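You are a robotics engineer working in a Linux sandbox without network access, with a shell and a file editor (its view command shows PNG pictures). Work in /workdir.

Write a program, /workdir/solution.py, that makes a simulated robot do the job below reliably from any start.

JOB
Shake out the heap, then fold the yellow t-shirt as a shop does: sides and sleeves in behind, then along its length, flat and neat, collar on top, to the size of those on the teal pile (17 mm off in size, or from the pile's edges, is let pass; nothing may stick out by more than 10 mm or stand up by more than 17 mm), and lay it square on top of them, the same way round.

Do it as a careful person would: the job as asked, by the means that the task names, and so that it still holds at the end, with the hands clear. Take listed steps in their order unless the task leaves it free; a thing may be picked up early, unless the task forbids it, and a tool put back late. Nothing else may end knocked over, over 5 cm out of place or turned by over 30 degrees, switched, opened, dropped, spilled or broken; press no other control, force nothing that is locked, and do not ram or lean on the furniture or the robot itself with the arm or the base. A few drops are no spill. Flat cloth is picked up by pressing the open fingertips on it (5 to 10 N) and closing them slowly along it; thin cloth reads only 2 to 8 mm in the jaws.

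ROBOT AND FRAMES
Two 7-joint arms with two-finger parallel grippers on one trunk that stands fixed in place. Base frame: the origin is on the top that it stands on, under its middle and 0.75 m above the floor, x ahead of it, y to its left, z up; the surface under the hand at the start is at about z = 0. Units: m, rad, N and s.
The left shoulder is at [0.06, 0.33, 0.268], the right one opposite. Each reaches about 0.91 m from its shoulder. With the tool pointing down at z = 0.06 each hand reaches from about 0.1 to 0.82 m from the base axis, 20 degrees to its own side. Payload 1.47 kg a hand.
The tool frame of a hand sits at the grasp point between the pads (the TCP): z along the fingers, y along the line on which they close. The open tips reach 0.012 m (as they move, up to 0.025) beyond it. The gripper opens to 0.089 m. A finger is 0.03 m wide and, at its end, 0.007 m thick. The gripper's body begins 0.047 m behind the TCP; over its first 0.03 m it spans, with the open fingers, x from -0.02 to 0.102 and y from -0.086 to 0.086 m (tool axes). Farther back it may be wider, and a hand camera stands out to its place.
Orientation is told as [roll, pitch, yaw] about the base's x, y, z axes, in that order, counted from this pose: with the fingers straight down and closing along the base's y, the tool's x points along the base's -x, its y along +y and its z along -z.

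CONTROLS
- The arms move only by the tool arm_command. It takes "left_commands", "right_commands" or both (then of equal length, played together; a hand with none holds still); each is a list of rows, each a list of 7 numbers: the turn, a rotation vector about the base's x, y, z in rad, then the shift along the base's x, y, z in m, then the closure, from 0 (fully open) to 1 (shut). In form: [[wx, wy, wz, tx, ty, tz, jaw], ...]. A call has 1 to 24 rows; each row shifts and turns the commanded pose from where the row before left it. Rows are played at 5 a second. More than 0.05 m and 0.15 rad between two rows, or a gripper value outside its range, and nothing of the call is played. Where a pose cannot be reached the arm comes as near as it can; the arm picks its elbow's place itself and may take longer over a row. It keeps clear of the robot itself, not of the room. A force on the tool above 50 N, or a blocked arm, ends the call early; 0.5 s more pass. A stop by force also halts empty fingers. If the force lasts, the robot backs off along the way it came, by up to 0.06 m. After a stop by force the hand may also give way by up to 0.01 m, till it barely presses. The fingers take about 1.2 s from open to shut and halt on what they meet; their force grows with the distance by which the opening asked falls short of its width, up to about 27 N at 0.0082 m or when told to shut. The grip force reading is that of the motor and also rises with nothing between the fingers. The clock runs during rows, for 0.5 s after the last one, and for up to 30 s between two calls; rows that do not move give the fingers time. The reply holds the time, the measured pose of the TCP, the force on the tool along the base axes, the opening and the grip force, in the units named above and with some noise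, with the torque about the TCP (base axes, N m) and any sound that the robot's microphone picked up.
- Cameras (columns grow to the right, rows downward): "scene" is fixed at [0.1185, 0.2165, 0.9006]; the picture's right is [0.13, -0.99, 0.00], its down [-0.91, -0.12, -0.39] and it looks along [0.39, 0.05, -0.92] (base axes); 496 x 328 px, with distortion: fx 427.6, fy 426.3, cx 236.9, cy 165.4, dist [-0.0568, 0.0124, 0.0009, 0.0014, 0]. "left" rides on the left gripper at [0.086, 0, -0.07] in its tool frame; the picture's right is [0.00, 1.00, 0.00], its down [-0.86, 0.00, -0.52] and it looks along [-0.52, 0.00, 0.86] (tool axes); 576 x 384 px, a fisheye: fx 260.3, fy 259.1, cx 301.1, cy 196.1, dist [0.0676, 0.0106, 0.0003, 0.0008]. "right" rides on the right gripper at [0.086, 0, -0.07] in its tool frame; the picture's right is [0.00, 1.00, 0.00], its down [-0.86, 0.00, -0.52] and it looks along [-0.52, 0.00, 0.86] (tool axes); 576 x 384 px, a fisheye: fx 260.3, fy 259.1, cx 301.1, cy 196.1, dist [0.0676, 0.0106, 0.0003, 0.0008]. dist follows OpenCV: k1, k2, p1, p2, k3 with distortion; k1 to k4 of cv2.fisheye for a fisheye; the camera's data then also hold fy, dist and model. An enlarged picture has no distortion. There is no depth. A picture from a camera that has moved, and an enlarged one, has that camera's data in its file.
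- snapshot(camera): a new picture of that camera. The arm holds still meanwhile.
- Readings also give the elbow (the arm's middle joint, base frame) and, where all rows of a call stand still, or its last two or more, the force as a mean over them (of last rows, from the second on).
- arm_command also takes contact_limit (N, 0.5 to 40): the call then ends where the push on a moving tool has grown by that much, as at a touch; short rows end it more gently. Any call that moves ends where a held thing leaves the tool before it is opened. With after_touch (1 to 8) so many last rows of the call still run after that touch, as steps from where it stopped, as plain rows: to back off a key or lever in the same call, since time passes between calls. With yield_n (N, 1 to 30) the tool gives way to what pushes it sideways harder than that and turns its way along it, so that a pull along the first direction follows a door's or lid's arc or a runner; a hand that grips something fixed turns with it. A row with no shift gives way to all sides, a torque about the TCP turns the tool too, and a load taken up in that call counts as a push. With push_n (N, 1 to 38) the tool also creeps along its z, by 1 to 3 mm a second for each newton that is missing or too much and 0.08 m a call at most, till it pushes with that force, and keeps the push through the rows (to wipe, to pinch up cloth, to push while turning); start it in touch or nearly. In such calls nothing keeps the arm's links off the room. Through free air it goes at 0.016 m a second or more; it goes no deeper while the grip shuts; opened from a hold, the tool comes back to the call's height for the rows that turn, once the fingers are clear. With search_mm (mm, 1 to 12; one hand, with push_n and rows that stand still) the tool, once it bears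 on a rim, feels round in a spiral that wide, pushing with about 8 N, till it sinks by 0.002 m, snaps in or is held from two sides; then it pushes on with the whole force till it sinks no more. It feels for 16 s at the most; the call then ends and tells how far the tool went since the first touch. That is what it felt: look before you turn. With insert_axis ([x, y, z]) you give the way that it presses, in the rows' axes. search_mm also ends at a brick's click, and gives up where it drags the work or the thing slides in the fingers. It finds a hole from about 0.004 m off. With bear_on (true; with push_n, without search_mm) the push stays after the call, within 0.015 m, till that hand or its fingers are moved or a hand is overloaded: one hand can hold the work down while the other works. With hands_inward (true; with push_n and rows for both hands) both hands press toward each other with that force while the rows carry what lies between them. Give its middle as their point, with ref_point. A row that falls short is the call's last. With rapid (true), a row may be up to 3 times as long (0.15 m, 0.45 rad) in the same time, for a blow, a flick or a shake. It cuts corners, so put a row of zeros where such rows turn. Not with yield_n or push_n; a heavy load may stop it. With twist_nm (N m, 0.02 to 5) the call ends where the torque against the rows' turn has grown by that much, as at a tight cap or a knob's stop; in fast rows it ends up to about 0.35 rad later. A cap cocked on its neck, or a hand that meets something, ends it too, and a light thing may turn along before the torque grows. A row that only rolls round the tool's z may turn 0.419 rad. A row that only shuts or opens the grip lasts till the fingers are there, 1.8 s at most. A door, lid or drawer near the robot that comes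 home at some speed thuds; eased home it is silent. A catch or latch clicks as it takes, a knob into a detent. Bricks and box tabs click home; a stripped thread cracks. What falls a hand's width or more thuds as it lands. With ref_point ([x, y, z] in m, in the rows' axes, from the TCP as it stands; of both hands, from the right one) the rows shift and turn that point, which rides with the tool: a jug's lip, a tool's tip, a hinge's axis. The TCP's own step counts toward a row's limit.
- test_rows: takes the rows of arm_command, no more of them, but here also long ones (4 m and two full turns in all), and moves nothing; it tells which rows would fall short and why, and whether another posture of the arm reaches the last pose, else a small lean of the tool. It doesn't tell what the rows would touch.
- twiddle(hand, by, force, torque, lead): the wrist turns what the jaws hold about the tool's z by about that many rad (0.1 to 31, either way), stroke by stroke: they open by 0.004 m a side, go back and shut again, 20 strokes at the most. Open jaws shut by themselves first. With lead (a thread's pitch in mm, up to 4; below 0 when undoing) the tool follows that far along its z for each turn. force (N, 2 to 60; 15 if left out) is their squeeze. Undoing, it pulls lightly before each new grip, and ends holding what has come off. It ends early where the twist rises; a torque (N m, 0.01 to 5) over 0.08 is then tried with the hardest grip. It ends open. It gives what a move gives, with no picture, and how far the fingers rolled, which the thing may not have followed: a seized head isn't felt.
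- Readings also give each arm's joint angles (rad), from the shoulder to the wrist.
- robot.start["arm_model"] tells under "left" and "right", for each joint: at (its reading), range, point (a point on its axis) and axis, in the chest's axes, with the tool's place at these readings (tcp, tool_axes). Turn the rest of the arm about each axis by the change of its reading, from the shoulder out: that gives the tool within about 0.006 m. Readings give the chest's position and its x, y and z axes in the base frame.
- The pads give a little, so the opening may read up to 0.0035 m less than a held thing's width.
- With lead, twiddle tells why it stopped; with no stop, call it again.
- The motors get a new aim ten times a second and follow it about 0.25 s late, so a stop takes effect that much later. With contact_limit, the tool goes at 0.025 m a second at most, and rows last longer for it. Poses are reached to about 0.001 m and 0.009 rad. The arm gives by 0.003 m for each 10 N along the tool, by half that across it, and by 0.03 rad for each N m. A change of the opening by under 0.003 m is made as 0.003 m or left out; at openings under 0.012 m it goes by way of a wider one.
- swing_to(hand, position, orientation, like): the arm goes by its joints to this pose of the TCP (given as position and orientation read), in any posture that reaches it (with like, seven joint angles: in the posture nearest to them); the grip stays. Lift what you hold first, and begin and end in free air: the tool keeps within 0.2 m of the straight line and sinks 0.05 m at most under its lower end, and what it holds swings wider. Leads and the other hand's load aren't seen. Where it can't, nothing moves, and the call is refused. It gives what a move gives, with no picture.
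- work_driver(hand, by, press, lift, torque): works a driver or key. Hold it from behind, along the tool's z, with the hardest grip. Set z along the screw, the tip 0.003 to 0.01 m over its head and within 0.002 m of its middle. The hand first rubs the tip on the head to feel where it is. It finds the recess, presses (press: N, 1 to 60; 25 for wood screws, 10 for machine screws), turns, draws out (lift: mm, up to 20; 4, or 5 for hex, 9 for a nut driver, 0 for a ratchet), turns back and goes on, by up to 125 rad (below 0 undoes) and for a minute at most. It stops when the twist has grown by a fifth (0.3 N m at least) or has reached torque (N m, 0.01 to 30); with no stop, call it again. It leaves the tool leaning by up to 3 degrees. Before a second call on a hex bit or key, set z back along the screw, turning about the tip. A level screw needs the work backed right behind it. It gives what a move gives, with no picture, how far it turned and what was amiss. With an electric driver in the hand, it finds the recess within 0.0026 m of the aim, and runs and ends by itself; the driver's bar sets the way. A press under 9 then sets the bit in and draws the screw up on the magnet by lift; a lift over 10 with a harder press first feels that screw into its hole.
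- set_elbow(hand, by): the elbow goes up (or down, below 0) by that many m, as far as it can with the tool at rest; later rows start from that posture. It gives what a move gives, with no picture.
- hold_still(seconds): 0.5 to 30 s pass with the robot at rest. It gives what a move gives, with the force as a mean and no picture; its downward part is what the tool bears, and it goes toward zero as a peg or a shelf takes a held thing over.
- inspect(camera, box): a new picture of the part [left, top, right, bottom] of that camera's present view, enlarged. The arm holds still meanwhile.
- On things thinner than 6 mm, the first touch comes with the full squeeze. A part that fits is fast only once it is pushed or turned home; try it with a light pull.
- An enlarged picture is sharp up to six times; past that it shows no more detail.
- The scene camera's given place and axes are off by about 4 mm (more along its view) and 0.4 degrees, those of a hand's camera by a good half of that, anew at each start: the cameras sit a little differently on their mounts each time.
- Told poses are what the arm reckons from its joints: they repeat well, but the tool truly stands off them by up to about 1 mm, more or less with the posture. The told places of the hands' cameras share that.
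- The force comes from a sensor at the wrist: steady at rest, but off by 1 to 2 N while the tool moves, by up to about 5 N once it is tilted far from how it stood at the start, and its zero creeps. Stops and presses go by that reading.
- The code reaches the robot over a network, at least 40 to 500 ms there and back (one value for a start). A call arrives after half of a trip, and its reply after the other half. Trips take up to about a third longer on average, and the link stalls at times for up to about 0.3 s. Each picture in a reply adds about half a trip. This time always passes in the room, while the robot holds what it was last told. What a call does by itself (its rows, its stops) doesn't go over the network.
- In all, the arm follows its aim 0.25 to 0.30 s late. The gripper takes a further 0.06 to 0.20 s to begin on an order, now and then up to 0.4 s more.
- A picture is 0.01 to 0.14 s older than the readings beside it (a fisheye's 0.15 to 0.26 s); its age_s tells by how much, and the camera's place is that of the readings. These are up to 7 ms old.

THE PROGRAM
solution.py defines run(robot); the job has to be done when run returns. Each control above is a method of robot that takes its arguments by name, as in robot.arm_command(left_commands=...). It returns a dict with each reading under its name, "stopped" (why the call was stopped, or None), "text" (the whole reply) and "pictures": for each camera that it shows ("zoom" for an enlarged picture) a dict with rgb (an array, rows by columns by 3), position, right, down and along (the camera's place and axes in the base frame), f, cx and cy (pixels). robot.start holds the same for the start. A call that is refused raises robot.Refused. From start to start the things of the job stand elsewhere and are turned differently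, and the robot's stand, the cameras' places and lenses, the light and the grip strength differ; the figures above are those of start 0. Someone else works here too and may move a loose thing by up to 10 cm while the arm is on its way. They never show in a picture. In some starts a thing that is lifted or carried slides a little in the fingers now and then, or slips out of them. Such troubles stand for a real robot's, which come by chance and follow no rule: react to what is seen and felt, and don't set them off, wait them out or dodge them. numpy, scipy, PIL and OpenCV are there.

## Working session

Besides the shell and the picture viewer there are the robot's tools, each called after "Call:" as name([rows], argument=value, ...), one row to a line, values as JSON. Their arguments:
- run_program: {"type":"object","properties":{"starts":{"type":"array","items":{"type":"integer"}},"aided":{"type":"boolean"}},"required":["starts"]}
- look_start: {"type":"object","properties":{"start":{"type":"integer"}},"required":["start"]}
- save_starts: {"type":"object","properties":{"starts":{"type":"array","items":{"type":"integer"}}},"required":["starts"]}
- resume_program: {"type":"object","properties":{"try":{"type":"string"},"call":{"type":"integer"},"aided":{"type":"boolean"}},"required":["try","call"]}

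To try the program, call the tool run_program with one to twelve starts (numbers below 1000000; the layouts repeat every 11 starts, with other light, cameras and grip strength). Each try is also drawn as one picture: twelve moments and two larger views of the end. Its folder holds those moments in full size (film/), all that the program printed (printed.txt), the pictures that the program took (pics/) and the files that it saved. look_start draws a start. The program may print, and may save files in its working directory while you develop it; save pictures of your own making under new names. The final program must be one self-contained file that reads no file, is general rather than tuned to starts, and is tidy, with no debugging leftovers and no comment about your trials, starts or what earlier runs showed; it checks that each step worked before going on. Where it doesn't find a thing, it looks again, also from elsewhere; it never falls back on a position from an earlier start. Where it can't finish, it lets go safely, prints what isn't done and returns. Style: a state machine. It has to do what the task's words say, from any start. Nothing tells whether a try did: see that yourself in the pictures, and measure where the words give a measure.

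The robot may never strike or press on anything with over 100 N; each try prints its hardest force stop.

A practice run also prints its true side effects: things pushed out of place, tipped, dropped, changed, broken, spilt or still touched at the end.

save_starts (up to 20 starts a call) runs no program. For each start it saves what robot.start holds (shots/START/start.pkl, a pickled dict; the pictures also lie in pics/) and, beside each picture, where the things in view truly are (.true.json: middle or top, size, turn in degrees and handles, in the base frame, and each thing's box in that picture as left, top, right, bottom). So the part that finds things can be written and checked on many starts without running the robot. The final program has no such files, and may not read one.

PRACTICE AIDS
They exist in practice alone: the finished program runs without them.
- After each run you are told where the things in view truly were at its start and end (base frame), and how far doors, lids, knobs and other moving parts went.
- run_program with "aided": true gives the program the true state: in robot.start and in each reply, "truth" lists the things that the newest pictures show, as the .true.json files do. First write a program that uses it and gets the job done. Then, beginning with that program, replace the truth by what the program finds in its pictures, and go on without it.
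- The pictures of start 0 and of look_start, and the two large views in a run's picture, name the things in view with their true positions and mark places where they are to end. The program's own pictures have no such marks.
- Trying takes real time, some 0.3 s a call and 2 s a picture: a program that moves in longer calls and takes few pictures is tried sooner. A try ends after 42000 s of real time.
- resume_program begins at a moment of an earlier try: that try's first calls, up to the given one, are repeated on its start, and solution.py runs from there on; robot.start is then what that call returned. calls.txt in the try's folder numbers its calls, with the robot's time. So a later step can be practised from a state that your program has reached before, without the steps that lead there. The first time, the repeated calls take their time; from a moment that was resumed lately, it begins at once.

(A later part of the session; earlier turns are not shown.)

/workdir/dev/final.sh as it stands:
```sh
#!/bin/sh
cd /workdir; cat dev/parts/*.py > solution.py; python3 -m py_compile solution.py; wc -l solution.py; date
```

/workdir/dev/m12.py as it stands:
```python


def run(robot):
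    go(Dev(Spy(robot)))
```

```bash
cd /workdir; sed -n 420,900p solution.py
```

```text
        """The hem and the top edge at these places across the shirt."""
        return crossings(self.outline, across, axis=1)


def fit_spread(shirt, chest):
    """The shirt's axes if its body lies flat from the hem to both shoulders, else None."""
    hem = find_hem(shirt, chest)
    if hem is None or chest is None:
        return None
    axes, width = Axes(hem.axes.origin, unit(chest - hem.axes.origin)), hem.width
    spread = Spread(axes, axes.local(shirt.outline))
    sides = crossings(spread.outline, np.linspace(0.03, 0.17, 8)) * [-1, 1]
    tops = spread.ends(np.linspace(-0.1, 0.1, 9))[:, 1]
    flat = width > 0.29 and np.all(np.abs(sides - width / 2) < 0.025) and np.all(tops > 1.2 * width)
    return spread if flat else None


# ---------------------------------------------------------------- hand poses
# A pose is a vector: the shut fingertips' x, y, z, the yaw, the lean of the fingers from straight
# down (x and y part, in rad) and the opening. At yaw 0 the jaws close along y.

XY, XYZ, Z, YAW, LEAN, TURNS, GAP = slice(2), slice(3), 2, 3, slice(4, 6), slice(3, 6), 6
DOWN = np.diag([-1.0, 1.0, -1.0])
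WAITING = {'left': (0.47, 0.20), 'right': (0.46, -0.42)}   # where the hands wait between steps
AT_EASE = (0.3, 0.0)                                       # the swivels of the left and right elbow
# Balls round the gripper, its camera and the wrist: x, y, z from the fingertips, and the radius.
BALLS = np.array([[0, 0.068, -0.085, 0.02], [0, -0.068, -0.085, 0.02], [0.084, 0, -0.095, 0.022],
                  [0, 0, -0.11, 0.042], [0, 0, -0.17, 0.045], [0, 0, -0.23, 0.045],
                  [0, 0, -0.29, 0.048]])


def pose(xy, z, yaw, lean=(0.0, 0.0), gap=0.0):
    return np.array([xy[0], xy[1], z, yaw, lean[0], lean[1], gap], float)


def alter(base, z=None, yaw=None, lean=None, gap=None, shift=(0, 0, 0)):
    new = base.copy()
    for index, value in ((Z, z), (YAW, yaw), (LEAN, lean), (GAP, gap)):
        if value is not None:
            new[index] = value
    new[XYZ] += shift
    return new


def frames(yaw, leans):
    """The tool's axes, as columns, for one lean or for many."""
    tilt = Rotation.from_rotvec(np.asarray(leans) @ [[0, -1, 0], [1, 0, 0]])
    return (tilt * Rotation.from_rotvec([0, 0, yaw])).as_matrix() @ DOWN


def frame(at):
    return frames(at[YAW], at[LEAN])


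def tool_axes(reply, hand):
    return Rotation.from_euler('xyz', reply[hand + '_orientation']).as_matrix() @ DOWN


def azimuth(hand, xy):
    return angle(xy - SHOULDER[hand][XY])


def camera_pose(xy, z, yaw):
    """The pose that puts the hand's camera there, with its free sight centred straight down."""
    at = pose((0, 0), 0, yaw, -0.26 * heading(yaw), OPEN)
    return alter(at, shift=[*xy, z] - frame(at) @ [0.086, 0, -0.07 - TIP])


def pressing(at, gap, reached, row):
    """A row that orders this gap while the jaws have reached another. The fingers swing forward as
    they shut, so the hand rises to keep the press even; a slight twist keeps the row from waiting."""
    rise = 0.008 * norm(at[LEAN]) - 0.055 + np.sqrt(0.055 ** 2 - (reached / 2 - 0.009) ** 2)
    return alter(at, yaw=at[YAW] + 0.01 * (row % 2), gap=gap, shift=(0, 0, rise))


def balls(hand, at, leans):
    """The middles and radii of the balls round the hand; the last one is the forearm's end."""
    axes = frames(at[YAW], leans)
    fingers = axes[:, :, 2]
    wrist = at[XYZ] - 0.272 * fingers
    home = SHOULDER[hand] - wrist
    home -= fingers * np.sum(home * fingers, 1)[:, None]
    forearm = wrist + 0.076 * home / (norm(home)[:, None] + 1e-9)
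    middles = at[XYZ] + np.einsum('nij,kj->nki', axes, BALLS[:, :3])
    return np.concatenate([middles, forearm[:, None]], 1), np.r_[BALLS[:, 3], 0.05]


def strain(hand, at, leans, other=None, floor=0.0):
    """For each lean, by how far the hand intrudes on the room or lies out of the arm's reach."""
    def outside(*parts):
        return np.hypot(*(np.maximum(part, 0) for part in parts))

    middles, radii = balls(hand, at, leans)
    x, y, z = np.moveaxis(middles, -1, 0)
    pole = np.array([-0.02, 0.0])
    room = [WALL - 0.012 - x, z - floor - 0.008, outside(WALL - 0.24 - x, 0.58 - z) - 0.02,
            norm(middles[..., XY] - pole) - 0.035, outside(np.hypot(x, y) - 0.05, z - 0.09) - 0.01]
    room += [outside(norm(middles[..., XY] - s[XY]), z - 0.28) - 0.08 for s in SHOULDER.values()]
    if other is not None:
        others, sizes = balls(HANDS[hand == 'left'], other, other[None, LEAN])
        room.append((norm(middles[:, :, None] - others[0]) - sizes).min(-1) - 0.015)
    arm, pole = middles[:, -1] - SHOULDER[hand], pole - SHOULDER[hand][XY]
    share = np.clip(arm[:, XY] @ pole / norm(arm[:, XY]) ** 2, 0, 1)
    excess = [(radii - np.min(room, 0)).max(1), norm(arm) - 0.625, 0.2 - norm(arm),
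              0.085 - norm(pole - share[:, None] * arm[:, XY])]
    return np.maximum(excess, 0).sum(0)


def cleared(hand, at, axis=None, other=None, stiffness=3.0, floor=0.0):
    """The pose, leaned as little as clears the room; a lean across the axis costs more."""
    bearing = azimuth(hand, at[XY] - 0.2 * frame(at)[XY, 2])
    at = alter(at, yaw=np.clip(at[YAW], min(bearing, 0.45) - 5.8, bearing - 0.45))
    if strain(hand, at, at[None, LEAN], other, floor)[0] == 0:
        return at
    axis = heading(bearing) if axis is None else axis
    best = np.zeros(2)
    for step, count in ((0.12, 11), (0.025, 5)):
        tries = best + step * (np.argwhere(np.ones((2 * count + 1,) * 2)) - count)
        leans = at[LEAN] + tries @ [axis, left_of(axis)]
        cost = (200 * strain(hand, at, leans, other, floor) + tries ** 2 @ [1, stiffness]
                + 10 * (norm(leans) > 1.5))
        best, lean = tries[cost.argmin()], leans[cost.argmin()]
    return alter(at, lean=lean)


def joints_for(start, hand, tcp, axes, guess):
    """Joint angles near a guess that reach a tool pose, the third joint staying as guessed."""
    model = start['arm_model'][hand]
    angles, free = np.array(guess, float), [0, 1, 3, 4, 5, 6]
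    for _ in range(25):
        turn, shift, lines = np.eye(3), np.array(start['chest position']), []
        for change, point, axis in zip(angles - model['at'], model['point'], model['axis']):
            lines.append((turn @ point + shift, turn @ axis))
            step = Rotation.from_rotvec(change * unit(axis)).as_matrix()
            turn, shift = turn @ step, shift + turn @ (point - step @ point)
        now = turn @ model['tcp'] + shift
        error = np.r_[tcp - now, Rotation.from_matrix(axes @ model['tool_axes'] @ turn.T).as_rotvec()]
        rates = np.array([np.r_[np.cross(axis, now - point), axis] for point, axis in lines])[free]
        angles[free] += np.clip(np.linalg.solve(rates @ rates.T + 1e-4 * np.eye(6), rates @ error),
                                -0.3, 0.3)
    return angles


def both_cleared(poses, axis, stiffness, floor=0.0):
    left = cleared('left', poses['left'], axis, None, stiffness, floor)
    right = cleared('right', poses['right'], axis, left, stiffness, floor)
    return {'left': cleared('left', left, axis, right, stiffness, floor), 'right': right}


# ---------------------------------------------------------------- the arms

class Arms:
    """Moves both hands along straight legs between poses, and pinches cloth with them."""
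    LEAST_HOLD = 0.001

    def __init__(self, robot):
        self.robot, self.reply = robot, robot.start
        self.casts = {hand: colour_cast(View(robot.start, hand)) for hand in HANDS}
        self.knocks, self.wary = 0, False   # after a knock the hands feel their way until they are parked
        self.at = {}
        for hand, sign in SIDES:
            near = sign * self.reply[hand + '_joint angles'][6] - np.pi
            near += azimuth(hand, np.array(self.reply[hand + '_position'][:2]))
            self.at[hand] = self.measured(hand, pose((0, 0), 0, near, gap=self.gap(hand)))

    @property
    def time(self):
        return self.reply['time']

    def gap(self, hand):
        return self.reply[hand + '_finger_gap']

    def measured(self, hand, like):
        axes = tool_axes(self.reply, hand)
        tip = self.reply[hand + '_position'] + TIP * axes[:, 2]
        lean = unit(axes[XY, 2]) * np.arccos(np.clip(-axes[2, 2], -1, 1))
        yaw = -angle(frames(0, lean).T @ axes[:, 0])
        return pose(tip, tip[Z], wrap(yaw, like[YAW]), lean, like[GAP])

    def rest(self):
        self.reply = self.robot.hold_still(seconds=0.5)

    def view(self, camera):
        pictures = self.robot.snapshot(camera=camera)['pictures']
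        return View({**self.reply, 'pictures': pictures}, camera, self.casts[camera])

    def _track(self, legs, stride, turn):
        """Poses of both hands, one pair a row; a leg may ask for a least number of 'rows'."""
        track = [self.at]
        for leg in legs:
            start = track[-1]
            change = {hand: leg.get(hand, start[hand]) - start[hand] for hand in HANDS}
            rows = max(max((norm(d[XYZ]) + TIP * norm(d[LEAN])) / stride,
                           max(norm(d[TURNS]), abs(d[YAW]) + 0.5 * norm(d[LEAN])) / turn)
                       for d in change.values())
            rows = int(np.ceil(max(rows, leg.get('rows', 1))))
            track += [{hand: start[hand] + change[hand] * row / rows for hand in HANDS}
                      for row in range(1, rows + 1)]
        return track[1:]

    def _play(self, track, hands, options):
        commands = {}
        for hand in hands:
            poses = [self.at[hand]] + [row[hand] for row in track]
            axes = [frame(at) for at in poses]
            tcp = [at[XYZ] - TIP * r[:, 2] for at, r in zip(poses, axes)]
            commands[hand + '_commands'] = [
                np.r_[Rotation.from_matrix(axes[k] @ axes[k - 1].T).as_rotvec(), tcp[k] - tcp[k - 1],
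                      np.clip(1 - poses[k][GAP] / OPEN, 0, 1)].tolist() for k in range(1, len(poses))]
        try:
            self.reply = self.robot.arm_command(**commands, **options)
        except self.robot.Refused as refusal:
            raise Mishap(f'a move was refused: {refusal}') from None

    def move(self, *legs, stride=0.045, contact_limit=None):
        """Follow the legs; with a contact limit, only as far as a touch."""
        rapid = stride > 0.045 and not self.wary
        options = {'rapid': True} if rapid else {}
        if contact_limit or self.wary:
            options['contact_limit'] = contact_limit or 20.0
        hands = [hand for hand in HANDS if any(hand in leg for leg in legs)]
        todo = self._track(legs, stride, 0.33 if rapid else 0.135)
        for row in todo:
            for hand in hands:
                at = row[hand]
                if at[Z] > 0.02 and strain(hand, at, at[None, LEAN])[0] > 0.008:
                    row[hand] = cleared(hand, at)
        setbacks = 0
        while todo:
            todo = self._track(todo, *((0.14, 0.42) if rapid else (0.0485, 0.145)))
            part, todo = todo[:24], todo[24:]
            self._play(part, hands, options)
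            now = {hand: self.measured(hand, part[-1][hand]) for hand in HANDS}
            misses = [max(norm((row[h] - now[h])[XYZ]) + 0.1 * norm((row[h] - now[h])[TURNS])
                          for h in hands) for row in part]
            stopped = self.reply['stopped']
            if not stopped and misses[-1] < 0.014:
                self.at = part[-1]
                continue
            self.at = {**self.at, **{hand: now[hand] for hand in hands}}
            if stopped and 'left the tool' not in stopped:
                if contact_limit:
                    return
                self.knocks, self.wary = self.knocks + 1, True
            setbacks += 1
            if stopped or setbacks > 3:
                raise Mishap(stopped or 'an arm cannot reach its way')
            todo = part[min(int(np.argmin(misses)) + 1, len(part) - 1):] + todo

    def travel(self, poses, stride=0.09):
        """Go through free air, rising clear of the cloth first."""
        risen = {hand: alter(at, z=max(at[Z], 0.11)) for hand, at in self.at.items()}
        self.move(risen, poses, stride=stride)

    def unwind(self, hand, swivel):
        """Set the elbow anew, by small swings that leave the tool in its place."""
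        at, axes = self.at[hand], frame(self.at[hand])
        tcp = at[XYZ] - TIP * axes[:, 2]
        angles = np.array(self.reply[hand + '_joint angles'])
        steps = int(abs(swivel - angles[2]) / 0.42 + 0.7)
        try:
            for third in np.linspace(angles[2], swivel, steps + 1)[1:]:
                angles[[0, 2]] += (third - angles[2]) * np.array([-1, 1])
                angles = joints_for(self.robot.start, hand, tcp, axes, angles)
                self.reply = self.robot.swing_to(
                    hand=hand, position=tcp.tolist(), like=angles.tolist(),
                    orientation=Rotation.from_matrix(axes @ DOWN).as_euler('xyz').tolist())
                if self.reply['stopped']:
                    raise Mishap(self.reply['stopped'])
        except self.robot.Refused:
            pass
        finally:
            self.at = {**self.at, hand: self.measured(hand, at)}

    def park(self, swivels=AT_EASE):
        # A wrist that is bent backwards may flip over unless it first bends forwards on the spot.
        bent_back = {hand: alter(at, z=max(at[Z], 0.13), lean=(0, 0)) for hand, at in self.at.items()
                     if self.reply[hand + '_joint angles'][5] < 0.1}
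        if bent_back:
            self.move(bent_back)
        self.travel({hand: cleared(hand, pose(WAITING[hand], 0.17, at[YAW], gap=OPEN))
                     for hand, at in self.at.items()})
        self.wary = False
        for hand, swivel in zip(HANDS, swivels):
            self.unwind(hand, swivel)

    def pinch(self, grips):
        """Set the open fingertips on the cloth and shut them along it."""
        legs = [{hand: pressing(at, share * at[GAP], min(1.0, share + 0.2) * at[GAP], row)
                 for hand, at in grips.items()}
                for row, share in enumerate((1, 1, 0.8, 0.6, 0.4, 0.2, 0, 0, 0))]
        self.move({hand: alter(at, shift=(0, 0, 0.025)) for hand, at in grips.items()},
                  {**legs[0], 'rows': 2}, *legs[1:])
        if any(self.gap(hand) < self.LEAST_HOLD for hand in grips):
            raise Mishap('a pinch has missed the cloth')

    def shut_hands(self):
        return {hand: at for hand, at in self.at.items() if at[GAP] < OPEN - 0.001}

    def set_down(self):
        """Bring down cloth that hangs from a hand, drawing it out over the free part of the table."""
        if any(at[Z] > 0.15 for at in self.shut_hands().values()):
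            middle = (self.at['left'] + self.at['right']) / 2
            shift = np.r_[[0.5, -0.22] - middle[XY], 0]
            lowered = {hand: alter(at, z=0.07, lean=at[LEAN] - middle[LEAN], shift=shift)
                       for hand, at in self.at.items()}
            self.move(both_cleared(lowered, heading(0), 3.0))

    def release(self, gap=0.025, sweep=None):
        """Open a little and draw the fingers back along themselves, after a sweep if given."""
        opened = {hand: alter(at, gap=max(at[GAP], gap)) for hand, at in self.shut_hands().items()}
        if not opened:
            return
        legs = [{hand: alter(at, yaw=at[YAW] + 0.01 * (row % 2)) for hand, at in opened.items()}
                for row in range(1, 5)]
        if sweep is not None:
            opened = {hand: alter(at, shift=sweep) for hand, at in opened.items()}
            legs.append({**opened, 'rows': 4})
        back = {hand: alter(at, shift=[0, 0, 0.01] - 0.05 * frame(at)[:, 2])
                for hand, at in opened.items()}
        self.move(*legs, {**back, 'rows': 3})


class Hold:
    """Cloth that both hands have pinched, carried by the line between them.

    The line runs along the top of the pinched ridge, which lies `depth` inside the jaws."""

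    def __init__(self, arms, grips, depth=0.0, splay=0.0):
        self.arms, self.grips, self.depth, self.splay = arms, grips, depth, splay
        across = grips['left'][XY] - grips['right'][XY]
        self.half = norm(across) / 2
        self.start = Axes(grips['right'][XY] + across / 2, -left_of(unit(across)))
        self.line, self.floor = None, 0.0

    def _poses(self, line):
        x, y, bearing, z, lean, slant = line
        axes = Axes(np.array([x, y]), heading(bearing))
        poses = {hand: pose(axes.point(0, sign * self.half), z + sign * slant,
                            self.grips[hand][YAW] + bearing - angle(self.start.up),
                            lean * axes.up - sign * self.splay * left_of(axes.up))
                 for hand, sign in SIDES}
        poses = both_cleared(poses, axes.up, 1.5 if self.splay else 3.0, self.floor)
        return {hand: alter(at, shift=self.depth * frame(at)[:, 2]) for hand, at in poses.items()}

    def carry(self, *stops, stride=0.045):
        """Go from stop to stop: axes, the place along them, the height, the fingers' lean along
        them and, if any, by how much the left hand is higher than the middle."""
        legs = []
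        if self.line is None:
            legs.append({hand: alter(at, gap=0, shift=(0, 0, 0.035)) for hand, at in self.grips.items()})
            self.line = np.r_[self.start.origin, angle(self.start.up),
                              self.grips['left'][Z] + 0.035 + self.depth, 0, 0]
        for axes, along, z, lean, *slant in stops:
            line = np.r_[axes.point(along), wrap(angle(axes.up), self.line[2]), z, lean, slant or 0]
            parts = int(abs(line[2] - self.line[2]) / 0.38) + 1
            legs += [self._poses(way) for way in np.linspace(self.line, line, parts + 1)[1:]]
            self.line = line
        self.arms.move(*legs, stride=stride)
        if any(self.arms.gap(hand) < Arms.LEAST_HOLD / 2 for hand in HANDS):
            raise Mishap('the cloth has slipped out of a hand')

    def tauten(self, most, ease):
        """Part the hands until the cloth pulls, and ease it again."""
        at = self.arms.at
        across = np.r_[unit(at['left'][XY] - at['right'][XY]), 0]
        self.arms.move({hand: alter(at[hand], shift=sign * most * across) for hand, sign in SIDES},
                       contact_limit=3.0)
        self.half += sum(sign * (self.arms.at[hand] - at[hand])[XYZ] @ across
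                         for hand, sign in SIDES) / 2 - ease


# ---------------------------------------------------------------- the steps

PRESS_Z = 0.0005   # fingertips at this height press on flat cloth with 5 to 10 N
SPLAY = 0.16       # hands that pinch close together lean apart by this much
# The lines at which the hands let go of the shirt, clear of the pile and within both arms' reach.
SHAKEN = Axes(np.array([0.62, -0.27]), heading(0.0))
SPREAD = Axes(np.array([0.245, -0.29]), heading(0.2))
STRIP = Axes(np.array([0.375, -0.11]), heading(-0.52))


def ridge(gap):
    """How deep in the jaws the top of a ridge lies that was pinched up from this opening."""
    return gap / 2 - 0.004


def crosswise(axes, half, z, gap, splay=0.0):
    """Grips on both sides of the axes' origin whose jaws close along the axes."""
    yaw = wrap(angle(axes.up)) - 1.5 * np.pi
    grips = {hand: pose(axes.point(0, sign * half), z, yaw, -sign * splay * left_of(axes.up), gap)
             for hand, sign in SIDES}
    return both_cleared(grips, left_of(axes.up), 100)


def lengthwise(left, right, gap):
    """Grips on a line whose jaws close across it."""
    line = unit(left - right)
    grips = {'left': pose(left, PRESS_Z, angle(line) - 2 * np.pi, gap=gap),
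             'right': pose(right, PRESS_Z, angle(line) - np.pi, gap=gap)}
    return both_cleared(grips, line, 100)


def tip_grips(left, right):
    """Grips just inside two opposite tips of a heap, each given as x, y and the height under it."""
    across = unit((left - right)[XY])
    jaws = heading(angle(across) + 0.25)
    lean = 0.4 * left_of(jaws) * np.sign(left_of(jaws) @ (right - SHOULDER['right'])[XY])
    left = pose(left[XY] - 0.012 * across, left[Z] + PRESS_Z, angle(across) - np.pi, gap=0.042)
    right = pose(right[XY] + 0.012 * across, right[Z] + PRESS_Z, angle(jaws) - 1.5 * np.pi, lean, 0.05)
    return {'left': cleared('left', left, across, None, 100),
            'right': cleared('right', right, left_of(jaws), None, 100)}


def shake(hold, *stop):
    axes, along, z, lean = stop
    hold.carry(*((axes, along + sway, z, lean) for sway in (0.03, -0.03, 0.03, -0.03)), stride=0.07)


def shake_out(hold, goal):
    """Stretch the heap between the hands, shake it and lay it down moving away from the robot."""
    start = hold.start
    halfway = Axes((start.origin + [0.38, 0.0]) / 2, heading(angle(start.up) / 2))
    aloft = (Axes(np.array([0.37, np.clip(start.origin[1], -0.2, 0.03)]), goal.up), 0, 0.39, 0.3)
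    hold.half = max(min(hold.half - 0.02, 0.2), 0.09)
    hold.carry((start, 0, 0.1, 0.1), (halfway, 0, 0.26, 0.2), aloft)
    hold.tauten(0.29 - hold.half, 0.008)
    hold.carry(aloft, (goal, -0.29, 0.41, 0.2))
    shake(hold, goal, -0.29, 0.41, 0.2)
    hold.carry((goal, -0.32, 0.34, 0.1), (goal, -0.27, 0.29, 0.15), (goal, -0.12, 0.12, 0.2),
               (goal, -0.01, 0.025, 0.25), (goal, 0, 0.012, 0.3))


def lay_flat(hold, goal):
    """Hang the shirt by its hem and lay it down, collar first, moving towards the robot."""
    hold.carry((goal, 0.22, 0.25, 0.6), (goal, 0.33, 0.42, 1.15), (goal, 0.39, 0.445, 1.35),
               *[(goal, 0.4, 0.445, 1.35)] * 3)
    hold.carry((goal, 0.385, 0.41, 1.3), (goal, 0.33, 0.35, 1.1), (goal, 0.2, 0.215, 0.7),
               (goal, 0.06, 0.07, 0.4), (goal, 0.015, 0.022, 0.3), (goal, 0, 0.009, 0.3))


def fold_sides(hold, goal, top_width, hem_width):
    """Hang the shirt by one fold line; lay the far side down, then the front back over it."""
    def askew(along, by):
        return Axes(goal.point(along), heading(angle(goal.up) - by / hold.half)), 0

    reach = (top_width + hem_width) / 2 + 0.005
    slant, turn = (top_width - hem_width) / 2, reach - 0.025
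    hold.half += 0.005
    hold.carry((goal, 0.02, 0.2, 0.2), (goal, 0, 0.37, 0.4))
    hold.half += 0.012
    hold.carry(*[(goal, 0, 0.38, 0.4)] * 3)
    hold.carry(*((*askew(2 * reach - z, 2 * slant), z, 0.3) for z in (0.355, 0.27)),
               (*askew(2 * reach - turn, slant), turn, 0.3, slant),
               (goal, reach - 0.033, reach - 0.043, 0.35, slant),
               (goal, 0.44 * reach, 0.55 * reach, 0.5, slant / 2), (goal, 0.02, 0.045, 0.6),
               (goal, 0, 0.012 + 0.82 * hold.depth, 0.6))


def fold_onto(hold, goal, hanging, top):
    """Hang the strip by its middle and lay it, ends first, on a pile whose far edge is the goal."""
    start, touch = hold.start, top + hanging
    hold.half += 0.005
    hold.carry((start, 0.02, 0.12, 0), (start, 0.03, touch + 0.025, 0), (goal, 0.033, touch + 0.025, 0))
    hold.carry((goal, 0.008, touch + 0.02, 0), (goal, -0.047, touch - 0.04, 0), stride=0.016)
    hold.splay, hold.floor = SPLAY, top + 0.015
    hold.carry(*((goal, -share * hanging, top + 0.008 + rise * hanging, -0.2 * share)
                 for share, rise in ((0.7, 0.47), (0.9, 0.25), (1.02, 0.06))))


def standing(at, z, inward=(0, 0)):
    """The pose with the fingers' lowest corner at this height and their inner side at its place."""
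    axes, half = frame(at), np.array([0.015, at[GAP] / 2 + 0.007])
    reach = np.abs(inward @ axes[XY, :2]) @ half - 0.012 * (inward @ axes[XY, 2])
    return alter(at, z=z + np.abs(axes[Z, :2]) @ half, shift=np.r_[-reach * np.array(inward), 0])


def nudge(arms, sign, axes, outside, inside, top):
    """Push the left (+1) or right (-1) edge in, from one distance from the axes to the other.

    The fingers lean over the edge, so that its fold cannot give way upwards."""
```

```bash
cd /workdir; sed -n 900,1331p solution.py
```

```text
    The fingers lean over the edge, so that its fold cannot give way upwards."""
    outward = sign * left_of(axes.up)

    def fingers(along, across, z=top + 0.0075):
        at = pose(axes.point(along, sign * across), top, angle(axes.up) - np.pi + sign * np.pi / 2,
                  0.2 * outward, 0.04)
        return {'left': standing(cleared('left', at, outward, None, 100), z, -outward)}

    legs = []
    for along in (-0.018, 0, 0.018):
        loose, tight = fingers(along, outside), fingers(along, inside)
        legs += [loose, {**tight, 'rows': 4}, tight, {**loose, 'rows': 2}]
    arms.travel(fingers(-0.018, outside, top + 0.085))
    arms.move(*legs, fingers(0.018, outside, top + 0.085))


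def pat(arms, spots, up, top):
    """Press lightly on each of these spots of a folded shirt."""
    def fingers(spot):
        # The wrist leans away from the other arm's shoulder.
        shoulder = SHOULDER['left'][XY] - spot
        lean = np.clip((0.22 - norm(shoulder)) / 0.2, 0, 0.3)
        at = pose(spot, top, angle(up) - np.pi, lean * unit(shoulder), 0.026 - 0.05 * lean)
        return standing(cleared('right', at), top + 0.011)

    spots = sorted(spots, key=lambda spot: -norm(SHOULDER['left'][XY] - spot))
    downs = [fingers(spot) for spot in spots]
    aside = cleared('left', alter(arms.at['left'], shift=(0.03, 0.17, 0)))
    arms.travel({'left': aside, 'right': alter(downs[0], z=0.14)})
    legs = []
    for at in downs:
        over, near = ({'right': alter(at, shift=(0, 0, rise))} for rise in (0.045, 0.012))
        legs += [over, near, {'right': at, 'rows': 2}, {'right': at}, over]
    arms.move(*legs)


def unfold(hold, goal):
    """Hang a folded shirt by its neck, shake it open and lay it down moving away from the robot."""
    start = hold.start
    halfway = Axes(np.array([0.35, -0.12]), unit(start.up + goal.up))
    hold.carry((start, -0.05, 0.18, 0.1), (halfway, 0, 0.4, 0.4), (goal, 0.11, 0.47, 0.8))
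    shake(hold, goal, 0.11, 0.47, 0.8)
    shake(hold, goal, 0.11, 0.47, 0.8)
    hold.carry((goal, 0.03, 0.43, 0.5), (goal, 0.06, 0.38, 0.4), (goal, 0.27, 0.15, 0.3),
               (goal, 0.39, 0.03, 0.3), (goal, 0.4, 0.015, 0.3))


# ---------------------------------------------------------------- the state machine

State = Enum('State', 'FIND_PILE SHAKE_OUT LAY_FLAT FOLD_SIDES FOLD_LENGTH INSPECT NUDGE PAT UNFOLD DONE')
# The elbows' swivels, left and right, from which the arms keep apart through each state.
SWIVELS = {State.SHAKE_OUT: (-0.9, -0.3), State.LAY_FLAT: (-0.2, -0.75), State.FOLD_SIDES: (0.1, -0.3),
           State.PAT: (0.3, -0.3), State.UNFOLD: (-0.4, 0.0)}
LOOKOUTS = (('left', (0.3, 0.2)), ('right', (0.35, -0.3)), ('left', (0.4, 0.0)), ('right', (0.3, -0.55)),
            ('left', (0.4, 0.35)))
OFF_LIMIT, STICK_OUT_LIMIT, STAND_UP_LIMIT = 0.017, 0.010, 0.017
DOUBT = 0.004        # a measure must be past its limit by this much for the shirt to be folded anew
LAST_RESTART = 750   # s; after this the shirt is no longer unfolded to begin anew
LAST_STEP = 1250     # s; after this no step is begun
MOST_MISHAPS, MOST_KNOCKS, MOST_TOUCHES = 12, 3, 8
FLAT = 0.033         # a shirt that is nowhere thicker than this needs no patting
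OVER_EDGES = ((0.11, 0), (0, -0.095), (-0.11, 0), (0, 0.095))   # places from which each edge shows true


def in_line(span):
    return [(k * span, 0) for k in (-1, 0, 1)]


@dataclass
class Sight:
    """The shirt as last seen, and the middle of its print if that shows."""
    views: list
    shirt: Patch
    chest: np.ndarray


class Job:
    """Each state is a method that looks, acts and returns the next state."""

    def __init__(self, robot):
        self.arms = Arms(robot)
        self.first_views = [View(robot.start, hand, self.arms.casts[hand]) for hand in HANDS]
        self.lies = None      # axes about in the shirt's middle, towards its collar
        self.sight = None     # valid until the shirt is touched
        self.doubted = None   # where the shirt lay when it last seemed to have been moved
        self.pile, self.pile_top = None, 0.0
        self.result = None    # the folded shirt as last inspected
        self.touches = []     # the states that have tidied it since it was laid down
        self.state, self.faults = State.FIND_PILE, []

    def run(self):
        steps = {State.FIND_PILE: self.find_pile, State.SHAKE_OUT: self.shake_out,
                 State.LAY_FLAT: self.lay_flat, State.FOLD_SIDES: self.fold_sides,
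                 State.FOLD_LENGTH: self.fold_length, State.INSPECT: self.inspect,
                 State.NUDGE: self.nudge, State.PAT: self.pat, State.UNFOLD: self.unfold}
        mishaps = 0
        while self.state is not State.DONE:
            if mishaps > MOST_MISHAPS or self.arms.knocks > MOST_KNOCKS or self.arms.time > LAST_STEP:
                self.faults = [f'the shirt is not folded and on the pile; it got as far as {self.state.name}']
                break
            try:
                self.state = steps[self.state]()
            except Mishap as mishap:
                print(f'{self.state.name}: {mishap}')
                mishaps += 1
                self.let_go()
                if self.state in (State.NUDGE, State.PAT):
                    self.state = State.INSPECT
        self.let_go()
        print('Not done: ' + '; '.join(self.faults) if self.faults else 'The shirt lies folded on the pile.')

    def let_go(self):
        """Lay down what the hands hold, and take them out of the way."""
        self.sight = None
        for move in (self.arms.set_down, self.arms.release, self.arms.park):
            with suppress(Mishap):
                move()

    def may_restart(self):
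        return self.arms.time < LAST_RESTART

    # ------------------------------------------------------------ looking

    def take_views(self, hand, spots, z, yaw):
        views = []
        for spot in spots:
            self.arms.travel({hand: cleared(hand, camera_pose(spot, z, yaw))})
            self.arms.rest()
            views.append(self.arms.view(hand))
        if len(views) > 1:
            level(views)
        return views

    def views_wide(self, y):
        y = np.clip(y, -0.42, 0.25)
        hand = 'left' if y > -0.1 else 'right'
        return self.take_views(hand, [(0.37, y + k) for k in (0.15, 0, -0.15)], 0.43, -1.5 * np.pi)

    def views_close(self, axes, places, base=0.0):
        spots = [axes.point(*place) for place in places]
        return self.take_views('left', spots, base + 0.305, angle(axes.up) - 1.5 * np.pi)

    def search(self, colour):
        """About where the cloth of this colour lies, looking from one place after another."""
        def largest(views):
            patches = [find_patch([view], Grid(*TABLE, 0.004), 0.02, colour) for view in views]
            return max(filter(None, patches), key=lambda patch: patch.area, default=None)

        patch = largest(self.first_views)
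        for hand, spot in LOOKOUTS:
            if patch and patch.area > 0.012:
                return patch.centre
            self.first_views = []
            self.arms.park()
            patch = largest(self.take_views(hand, [spot], 0.4, -1.5 * np.pi))
        raise Mishap('nothing of that colour is in sight')

    def behold(self, views, z):
        shirt = find_patch(views, Grid(*TABLE), z, yellowness)
        return shirt and Sight(views, shirt, find_print(views, shirt, z))

    def look(self, z=0.004, places=None):
        """The whole shirt: from close above these places if given, else or failing that from higher up."""
        for attempt in range(4):
            self.arms.park(SWIVELS.get(self.state, AT_EASE))
            if self.sight is None:
                base = self.ground(self.lies.origin)
                if places and attempt < 2 and self.lies.origin[1] > -0.3:
                    views = self.views_close(self.lies, places, base)
                else:
                    views = self.views_wide(self.lies.origin[1])
                self.sight = self.behold(views, base + z)
            seen, self.sight = self.sight, None
            self.lies = Axes(seen.shirt.centre if seen else self.search(yellowness), self.lies.up)
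            if seen and seen.shirt.whole:
                self.sight = seen
                return seen
        raise Mishap('the shirt cannot be seen in full')

    def measure_pile(self, near):
        for _ in range(4):
            self.arms.park()
            views = self.views_close(near, in_line(0.06), 0.04)
            grid = Grid.around(near.origin, 0.24, 0.0015)
            patch = find_patch(views, grid, 0.03, tealness, 0.02)
            if patch is None:
                near = Axes(self.search(tealness), near.up)
                continue
            middle = Grid.around(patch.centre, 0.06, 0.0015)
            top = float(np.median(heights(views, middle, 0, 0.12)))
            pile = fit_pile(find_patch(views, grid, top - 0.01, tealness, 0.01))
            if patch.whole and norm(pile.axes.origin - near.origin) < 0.03 and pile.axes.up @ near.up > 0.7:
                # A folded shirt's rounded edges and soft top reach a little beyond what is measured.
                self.pile = replace(pile, length=pile.length + 0.007, width=pile.width + 0.005)
                self.pile_top = top + 0.005
                return
            near = pile.axes
        raise Mishap('the pile cannot be measured')

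    def beyond_pile(self, points):
        """How far points lie outside the pile's edges; below zero inside them."""
        return (np.abs(self.pile.axes.local(points)) - self.pile.size / 2).max(-1)

    def ground(self, point):
        return self.pile_top if self.beyond_pile(point) < 0 else 0.0

    def clear_of_pile(self, line):
        """A line to let go at, shifted to the right if the pile is in the way."""
        shift = np.clip(self.pile.axes.origin[1] - 0.03, -0.1, 0)
        return Axes(line.origin + [0, shift], line.up)

    # ------------------------------------------------------------ taking hold

    def has_moved(self, grips):
        """Whether the cloth round the hovering hands differs from the last sight of it."""
        shirt = self.sight.shirt
        if self.doubted is not None and norm(shirt.centre - self.doubted) < 0.005:
            return False
        outer, inner = cv2.dilate(shirt.mask, disc(7)) > 0, cv2.erode(shirt.mask, disc(7)) > 0
        for hand, at in grips.items():
            score, seen = fuse([self.arms.view(hand)], shirt.grid, at[Z] + 0.004, yellowness)
            wrong = shirt.grid.points(seen & np.where(score > 0, ~outer, inner))
            if np.sum(norm(wrong - at[XY]) < 0.045) * shirt.grid.cell ** 2 > 0.0004:
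                self.doubted = shirt.centre
                return True
        return False

    def take(self, grips, **hold):
        self.first_views = []
        self.arms.travel({hand: alter(at, shift=(0, 0, 0.11)) for hand, at in grips.items()}, 0.08)
        if self.has_moved(grips):
            raise Mishap('the shirt has been moved')
        self.sight = None
        self.arms.pinch(grips)
        return Hold(self.arms, grips, **hold)

    def tips(self, sight):
        """Two tips to stretch the shirt by: the sleeves' ends if they can be told, else the farthest."""
        outline = sight.shirt.outline
        outline = outline[np.abs(self.beyond_pile(outline)) > 0.025]
        if len(outline) < 20:
            raise Mishap('the shirt has no edge that can be pinched')
        hem = find_hem(sight.shirt, sight.chest)
        tips = sleeve_ends(outline, hem) if hem else diameter(outline)
        tips = tips if (tips[0] - tips[1]) @ heading(0.8) > 0 else tips[::-1]
        return [np.r_[tip, self.ground(tip)] for tip in tips]

    # ------------------------------------------------------------ the states

    def find_pile(self):
        self.arms.move({hand: alter(at, z=0.24, shift=(-0.02, 0, 0)) for hand, at in self.arms.at.items()})
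        self.measure_pile(Axes(self.search(tealness), heading(0)))
        self.lies = Axes(self.search(yellowness), heading(0))
        return State.SHAKE_OUT

    def shake_out(self):
        sight = self.look(places=in_line(0.07) if self.first_views else None)
        goal = self.clear_of_pile(SHAKEN)
        hold = self.take(tip_grips(*self.tips(sight)))
        self.lies = Axes(goal.point(-0.15), goal.up)
        shake_out(hold, goal)
        self.arms.release()
        return State.LAY_FLAT

    def lay_flat(self):
        sight = self.look()
        hem = find_hem(sight.shirt, sight.chest)
        goal = self.clear_of_pile(SPREAD)
        if hem is None or hem.axes.up @ goal.up < -0.2:
            return State.SHAKE_OUT
        line = Axes(hem.axes.point(0.013), hem.axes.up)
        hold = self.take(crosswise(line, hem.width / 2 - 0.018, PRESS_Z, 0.042))
        self.lies = Axes(goal.point(0.2), goal.up)
        lay_flat(hold, goal)
        self.arms.release()
        return State.FOLD_SIDES

    def fold_sides(self):
        sight = self.look()
        spread = fit_spread(sight.shirt, sight.chest)
        if spread is None:
            return State.SHAKE_OUT
        if spread.axes.up @ SPREAD.up < 0.85:
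            return State.LAY_FLAT
        # The strip is made narrow, most of all at the hem, since its folds roll outwards as it hangs.
        top_width, hem_width, gap = self.pile.width - 0.008, self.pile.width - 0.028, 0.04
        at_top, at_hem = top_width / 2 - 0.007, hem_width / 2 - 0.006
        shoulder = spread.axes.point(spread.ends([at_top])[0, 1] - 0.017, at_top)
        hem = spread.axes.point(spread.ends([at_hem])[0, 0] + 0.014, at_hem)
        goal = self.clear_of_pile(STRIP)
        hold = self.take(lengthwise(shoulder, hem, gap), depth=ridge(gap))
        self.lies = Axes(goal.point(at_top), left_of(goal.up))
        fold_sides(hold, goal, top_width, hem_width)
        self.arms.release()
        return State.FOLD_LENGTH

    def fold_length(self):
        self.measure_pile(self.pile.axes)
        sight = self.look(0.008, in_line(0.135))
        if self.beyond_pile(self.lies.origin) < 0.02:
            return State.INSPECT
        strip = fit_box(sight.shirt, self.lies.up)
        if not is_strip(strip, sight.chest, self.pile) and self.may_restart():
            return State.UNFOLD if strip.fill > 0.75 else State.SHAKE_OUT
        panel, gap = self.pile.length - 0.014, 0.064
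        line, width = strip.across(strip.length / 2 - panel)
        # The right fold is the looser one, so it is pinched farther in.
        line = Axes(line.point(0, 0.002), line.up)
        hold = self.take(crosswise(line, width / 2 - 0.018, PRESS_Z + 0.0015, gap, SPLAY), splay=0.55)
        self.lies, self.touches = self.pile.axes, []
        goal = Axes(self.lies.point(self.pile.length / 2 - 0.001), self.lies.up)
        fold_onto(hold, goal, panel - ridge(gap), self.pile_top)
        self.arms.release(0.04, np.r_[-0.03 * goal.up, 0.02])
        return State.INSPECT

    def inspect(self):
        self.lies = self.pile.axes
        self.result = result = Result(self.look(0.002, OVER_EDGES), self.pile, self.pile_top)
        self.faults = result.faults()
        spare = MOST_TOUCHES - len(self.touches)
        if result.on_pile() and spare > 0:
            # A nudge arches the top, so it is followed by a pat if need be.
            high = result.peak > FLAT or State.PAT not in self.touches
            if result.bulges() and spare > 1 and not (high and self.touches[-1:] == [State.NUDGE]):
                return State.NUDGE
            if high and self.touches[-2:] != [State.PAT] * 2:
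                return State.PAT
        if not result.faults(DOUBT) or not self.may_restart():
            return State.DONE
        print('INSPECT: ' + '; '.join(self.faults))
        return State.UNFOLD

    def nudge(self):
        axes, edge = self.pile.axes, self.pile.width / 2
        depth = 0.02 + 0.003 * self.touches.count(State.NUDGE)
        self.touch()
        for sign, along, beyond in self.result.bulges():
            self.arms.park()
            nudge(self.arms, sign, Axes(axes.point(along), axes.up), edge + beyond + 0.015, edge - depth,
                  self.pile_top)
        return State.INSPECT

    def pat(self):
        spots = self.result.bumps([] if State.PAT in self.touches else self.result.fold_corners())
        self.touch()
        self.arms.park(SWIVELS[self.state])
        pat(self.arms, spots, self.pile.axes.up, self.pile_top)
        return State.INSPECT

    def touch(self):
        self.sight = None
        self.touches.append(self.state)

    def unfold(self):
        sight = self.look(0.012, in_line(0.09))
        box, half, gap = fit_box(sight.shirt, self.lies.up), 0.058, 0.036
        line = box.shoulders(0.004, half)
        grips = crosswise(line, half, self.ground(box.axes.origin) + PRESS_Z, gap, 0.2)
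        goal = self.clear_of_pile(SPREAD)
        hold = self.take(grips, depth=ridge(gap), splay=0.25)
        self.lies = Axes(goal.point(0.2), goal.up)
        unfold(hold, goal)
        self.arms.release()
        return State.LAY_FLAT


def is_strip(box, chest, pile):
    return (chest is not None and box.axes.local(chest)[0] > 0 and box.fill > 0.8
            and np.all(np.abs(box.size - pile.size * [2, 1]) < [0.06, 0.03]))


class Result:
    """The folded shirt on the pile, held against the job's measures."""

    def __init__(self, sight, pile, pile_top):
        self.sight, self.pile, self.pile_top = sight, pile, pile_top
        self.box = fit_box(sight.shirt, pile.axes.up)
        self.outline = pile.axes.local(sight.shirt.outline)
        self.off_edges = np.abs(np.abs([self.outline.min(0), self.outline.max(0)]) - pile.size / 2).max()
        self.points, self.thickness = relief(sight.views, sight.shirt, pile_top)
        self.usual, self.peak = np.percentile(self.thickness, (50, 99))

    def on_pile(self):
        return self.off_edges < 2.5 * OFF_LIMIT

    def bulges(self):
        """Each side that is too wide: its sign, where along the pile, and by how much."""
        along, across = self.outline.T
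        found = []
        for sign, stick_out in zip((-1, 1), self.box.stick_out()):
            beyond = sign * across - self.pile.width / 2
            most = beyond.max()
            wide = self.box.width > self.pile.width + 0.011
            if most > 0.012 or (most > 0.004 and wide) or (most > 0 and stick_out > 0.009):
                found.append((sign, np.clip(along[beyond > most - 0.004].mean(), -0.04, 0.055), most))
        return found

    def fold_corners(self):
        """Where the hands have let go of the fold, which leaves it arched."""
        along = max(self.outline[:, 0].min() + 0.02, 0.018 - self.pile.length / 2)
        return [self.pile.axes.point(along, sign * (self.pile.width / 2 - 0.03)) for sign in (-1, 1)]

    def bumps(self, given):
        """The given places and the highest others, a pat's breadth apart and inside the pile's edges."""
        left, spots, inner = self.thickness.copy(), list(given), self.pile.size / 2 - [0.022, 0.03]
        for spot in given:
            left[norm(self.points - spot) < 0.03] = 0
        while left.max() > FLAT - 0.004 and len(spots) < 9:
            spot = self.points[left.argmax()]
            left[norm(self.points - spot) < 0.04] = 0
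            spots.append(self.pile.axes.point(*np.clip(self.pile.axes.local(spot), -inner, inner)))
        return spots

    def faults(self, margin=0.0):
        sight, pile, box = self.sight, self.pile, self.box
        teal = find_patch(sight.views, sight.shirt.grid, self.pile_top - 0.015, tealness, 0.0005)
        shift = (np.abs(pile.axes.local(teal.outline)) - pile.size / 2).max() if teal else 0
        measures = (('its size is off', np.abs(box.size - pile.size).max(), OFF_LIMIT),
                    ("it is off the pile's edges", self.off_edges, OFF_LIMIT),
                    ('the pile has been moved', shift, OFF_LIMIT),
                    ('a part sticks out', max(box.stick_out()), STICK_OUT_LIMIT),
                    ('a part stands up', self.peak - self.usual, STAND_UP_LIMIT))
        faults = [f'{what} by {1000 * value:.0f} mm' for what, value, limit in measures
                  if value > limit + margin]
        chest = find_print(sight.views[2:3], sight.shirt, self.pile_top + self.usual, 0.4)
        if chest is None or box.axes.local(chest)[0] > 0:
            faults.append('its front does not lie on top the right way round')
        return faults


def run(robot):
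    Job(robot).run()
```

```bash
cd /workdir; cp solution.py /tmp/keep.py; sh dev/final.sh >/dev/null 2>&1; cp solution.py /tmp/v2.py; cp dev/final_v1.py solution.py; diff dev/final_v1.py /tmp/v2.py; ls runs | tail -5; ls runs/030* | head -30
```

```text
880a881,884
>     def over(along):
>         # The way runs a little aslant, against the skew that the unequal side folds give the strip.
>         return Axes(goal.point(along, -0.04 * (along + 0.1)), goal.up), 0
> 
883,884c887,888
<     hold.carry((start, 0.02, 0.12, 0), (start, 0.03, touch + 0.025, 0), (goal, 0.033, touch + 0.025, 0))
<     hold.carry((goal, 0.008, touch + 0.02, 0), (goal, -0.047, touch - 0.04, 0), stride=0.016)
---
>     hold.carry((start, 0.02, 0.12, 0), (start, 0.03, touch + 0.025, 0), (*over(0.033), touch + 0.025, 0))
>     hold.carry((*over(0.008), touch + 0.02, 0), (*over(-0.047), touch - 0.04, 0), stride=0.016)
886c890
<     hold.carry(*((goal, -share * hanging, top + 0.008 + rise * hanging, -0.2 * share)
---
>     hold.carry(*((*over(-share * hanging), top + 0.008 + rise * hanging, -0.2 * share)
1106,1109c1110,1116
<     def clear_of_pile(self, line):
<         """A line to let go at, shifted to the right if the pile is in the way."""
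<         shift = np.clip(self.pile.axes.origin[1] - 0.03, -0.1, 0)
<         return Axes(line.origin + [0, shift], line.up)
---
>     def clear_of_pile(self, line, along=0.0, across=0.0):
>         """A line to let go at, shifted if the pile is in the way of cloth that reaches this far from it."""
>         reach = line.point(along, across) - line.origin
>         way = unit(reach)
>         half = np.abs(self.pile.axes.local(self.pile.axes.origin + way)) @ self.pile.size / 2
>         room = (self.pile.axes.origin - line.origin) @ way - half
>         return Axes(line.origin - np.clip(norm(reach) - room, 0, 0.1) * way, line.up)
1157c1164
<         goal = self.clear_of_pile(SHAKEN)
---
>         goal = self.clear_of_pile(SHAKEN, across=0.165)
1167c1174
<         goal = self.clear_of_pile(SPREAD)
---
>         goal = self.clear_of_pile(SPREAD, across=0.165)
1189c1196
<         goal = self.clear_of_pile(STRIP)
---
>         goal = self.clear_of_pile(STRIP, along=-0.045)
1258c1265
<         goal = self.clear_of_pile(SPREAD)
---
>         goal = self.clear_of_pile(SPREAD, across=0.165)
030_start307
030_start308
030_start309
030_start310
030_start311
runs/030_start300:
calls.txt
film
film.png
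pics
printed.txt
solution.py

runs/030_start301:
calls.txt
film
film.png
pics
printed.txt
solution.py

runs/030_start302:
calls.txt
film
film.png
pics
printed.txt
solution.py

runs/030_start303:
calls.txt
film
film.png
pics
printed.txt
```

```bash
cd /workdir; cat dev/sweep.py; cat dev/mk.sh dev/all.sh dev/final.sh; wc -l dev/mock.py dev/mockrun.py dev/dry.py dev/fake.py dev/m12.py; nproc
```

```text
"""sweep.py A B: mock runs on random placements wider than the known layouts"""
import sys; sys.path.insert(0,'dev')
exec(open('dev/fake.py').read()); S0=g['Spy'].__init__; B0=g['Job'].behold; g['Job'].may_restart=lambda j:False; g['log']=lambda *a:None; P0=g['Arms']._play
import pickle; g['boxlog']=lambda *a:None
H=pickle.load(open('dev/heap.pkl','rb'))
for n in range(int(sys.argv[1]),int(sys.argv[2])):
    rng=np.random.default_rng(n); U=rng.uniform; pile=A([U(.195,.30),U(0,.16),U(-.65,.65)]); heap=A([U(.42,.55),U(.23,.36),U(-.6,.6)])
    m=Mock(100+n%11,False); W={}; ax=Ax(pile[:2],hd(pile[2]))
    def mp(j,near):
        j.arms.park(); j.views_close(near,g['in_line'](.06),.04); j.views_close(ax,g['in_line'](.06),.04); j.pile=g['Box'](ax,.229,.189,1,None); j.pile_top=.041
    def beh(j,v,z):
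        if j.arms.robot.tag=='shake' and j.lies.origin[1]>0:
            return poly(Ax(heap[:2],hd(heap[2])),H)
        return B0(j,v,z)
    g['Job'].measure_pile=mp; g['Job'].behold=beh; g['Job'].search=lambda j,c:heap[:2] if c is g['yellowness'] else pile[:2]+U(-.05,.05,2)
    def init(s,r): S0(s,r); m.spy=s
    g['Spy'].__init__=init; ac=m.arm_command
    def cmd(**k):
        c=len(m.warn); r=ac(**k)
        for _,w in m.warn[c:]:
            for a,v in w.items(): W[m.spy.tag+' '+a]=min(v,W.get(m.spy.tag+' '+a,9))
        return r
    def play(a,track,hands,o):
        for r in track:
            for h in hands:
                q=r[h]; c,rad=g['balls'](h,q,q[None,4:6]); c=np.vstack([c[0],q[:3]+[0,0,.012]]); rad=np.r_[rad,.012+q[6]/2*(q[2]<.04)]
                d=(np.linalg.norm(np.maximum(np.c_[np.abs(ax.local(c[:,:2]))-[.115,.095],c[:,2]-.042],0),axis=1)-rad).min()
                k=m.spy.tag+' PILE '+h[0]; W[k]=min(d,W.get(k,9))
        P0(a,track,hands,o)
    g['Arms']._play=play; m.arm_command=cmd; out=io.StringIO()
    with contextlib.redirect_stdout(out): g['run'](m)
    msg=sorted({l[:46] for l in out.getvalue().split('\n') if l and not l.startswith(('The shirt','Not done: it'))})
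    bad=['%s %.3f;'%(k,v) for k,v in W.items() if v<(0.05 if ' j' in k else -0.01 if 'unreach' in k else -0.002)][:4]
    if msg or bad: print(n,'P',pile.round(2),'H',heap.round(2),*msg,*bad,flush=True)
#!/bin/sh
# mk.sh tail... : parts + hooks + ids + tails -> solution.py
cd /workdir; cat dev/parts/*.py dev/hooks.py dev/ids.py dev/spy.py "$@" > solution.py; python3 -m py_compile solution.py; date
#!/bin/sh
cd /workdir; L=${*:-100 101 102 103 104 105 106 107 108 109 110 111}
(for n in $L; do python3 dev/mockrun.py $n 2>&1 | tail -1 | cut -c1-200 > /tmp/m$n.txt & done; wait); for n in $L; do cat /tmp/m$n.txt; done; rm -f log.txt
#!/bin/sh
cd /workdir; cat dev/parts/*.py > solution.py; python3 -m py_compile solution.py; wc -l solution.py; date
   84 dev/mock.py
   12 dev/mockrun.py
   22 dev/dry.py
   26 dev/fake.py
    4 dev/m12.py
  148 total
2
```

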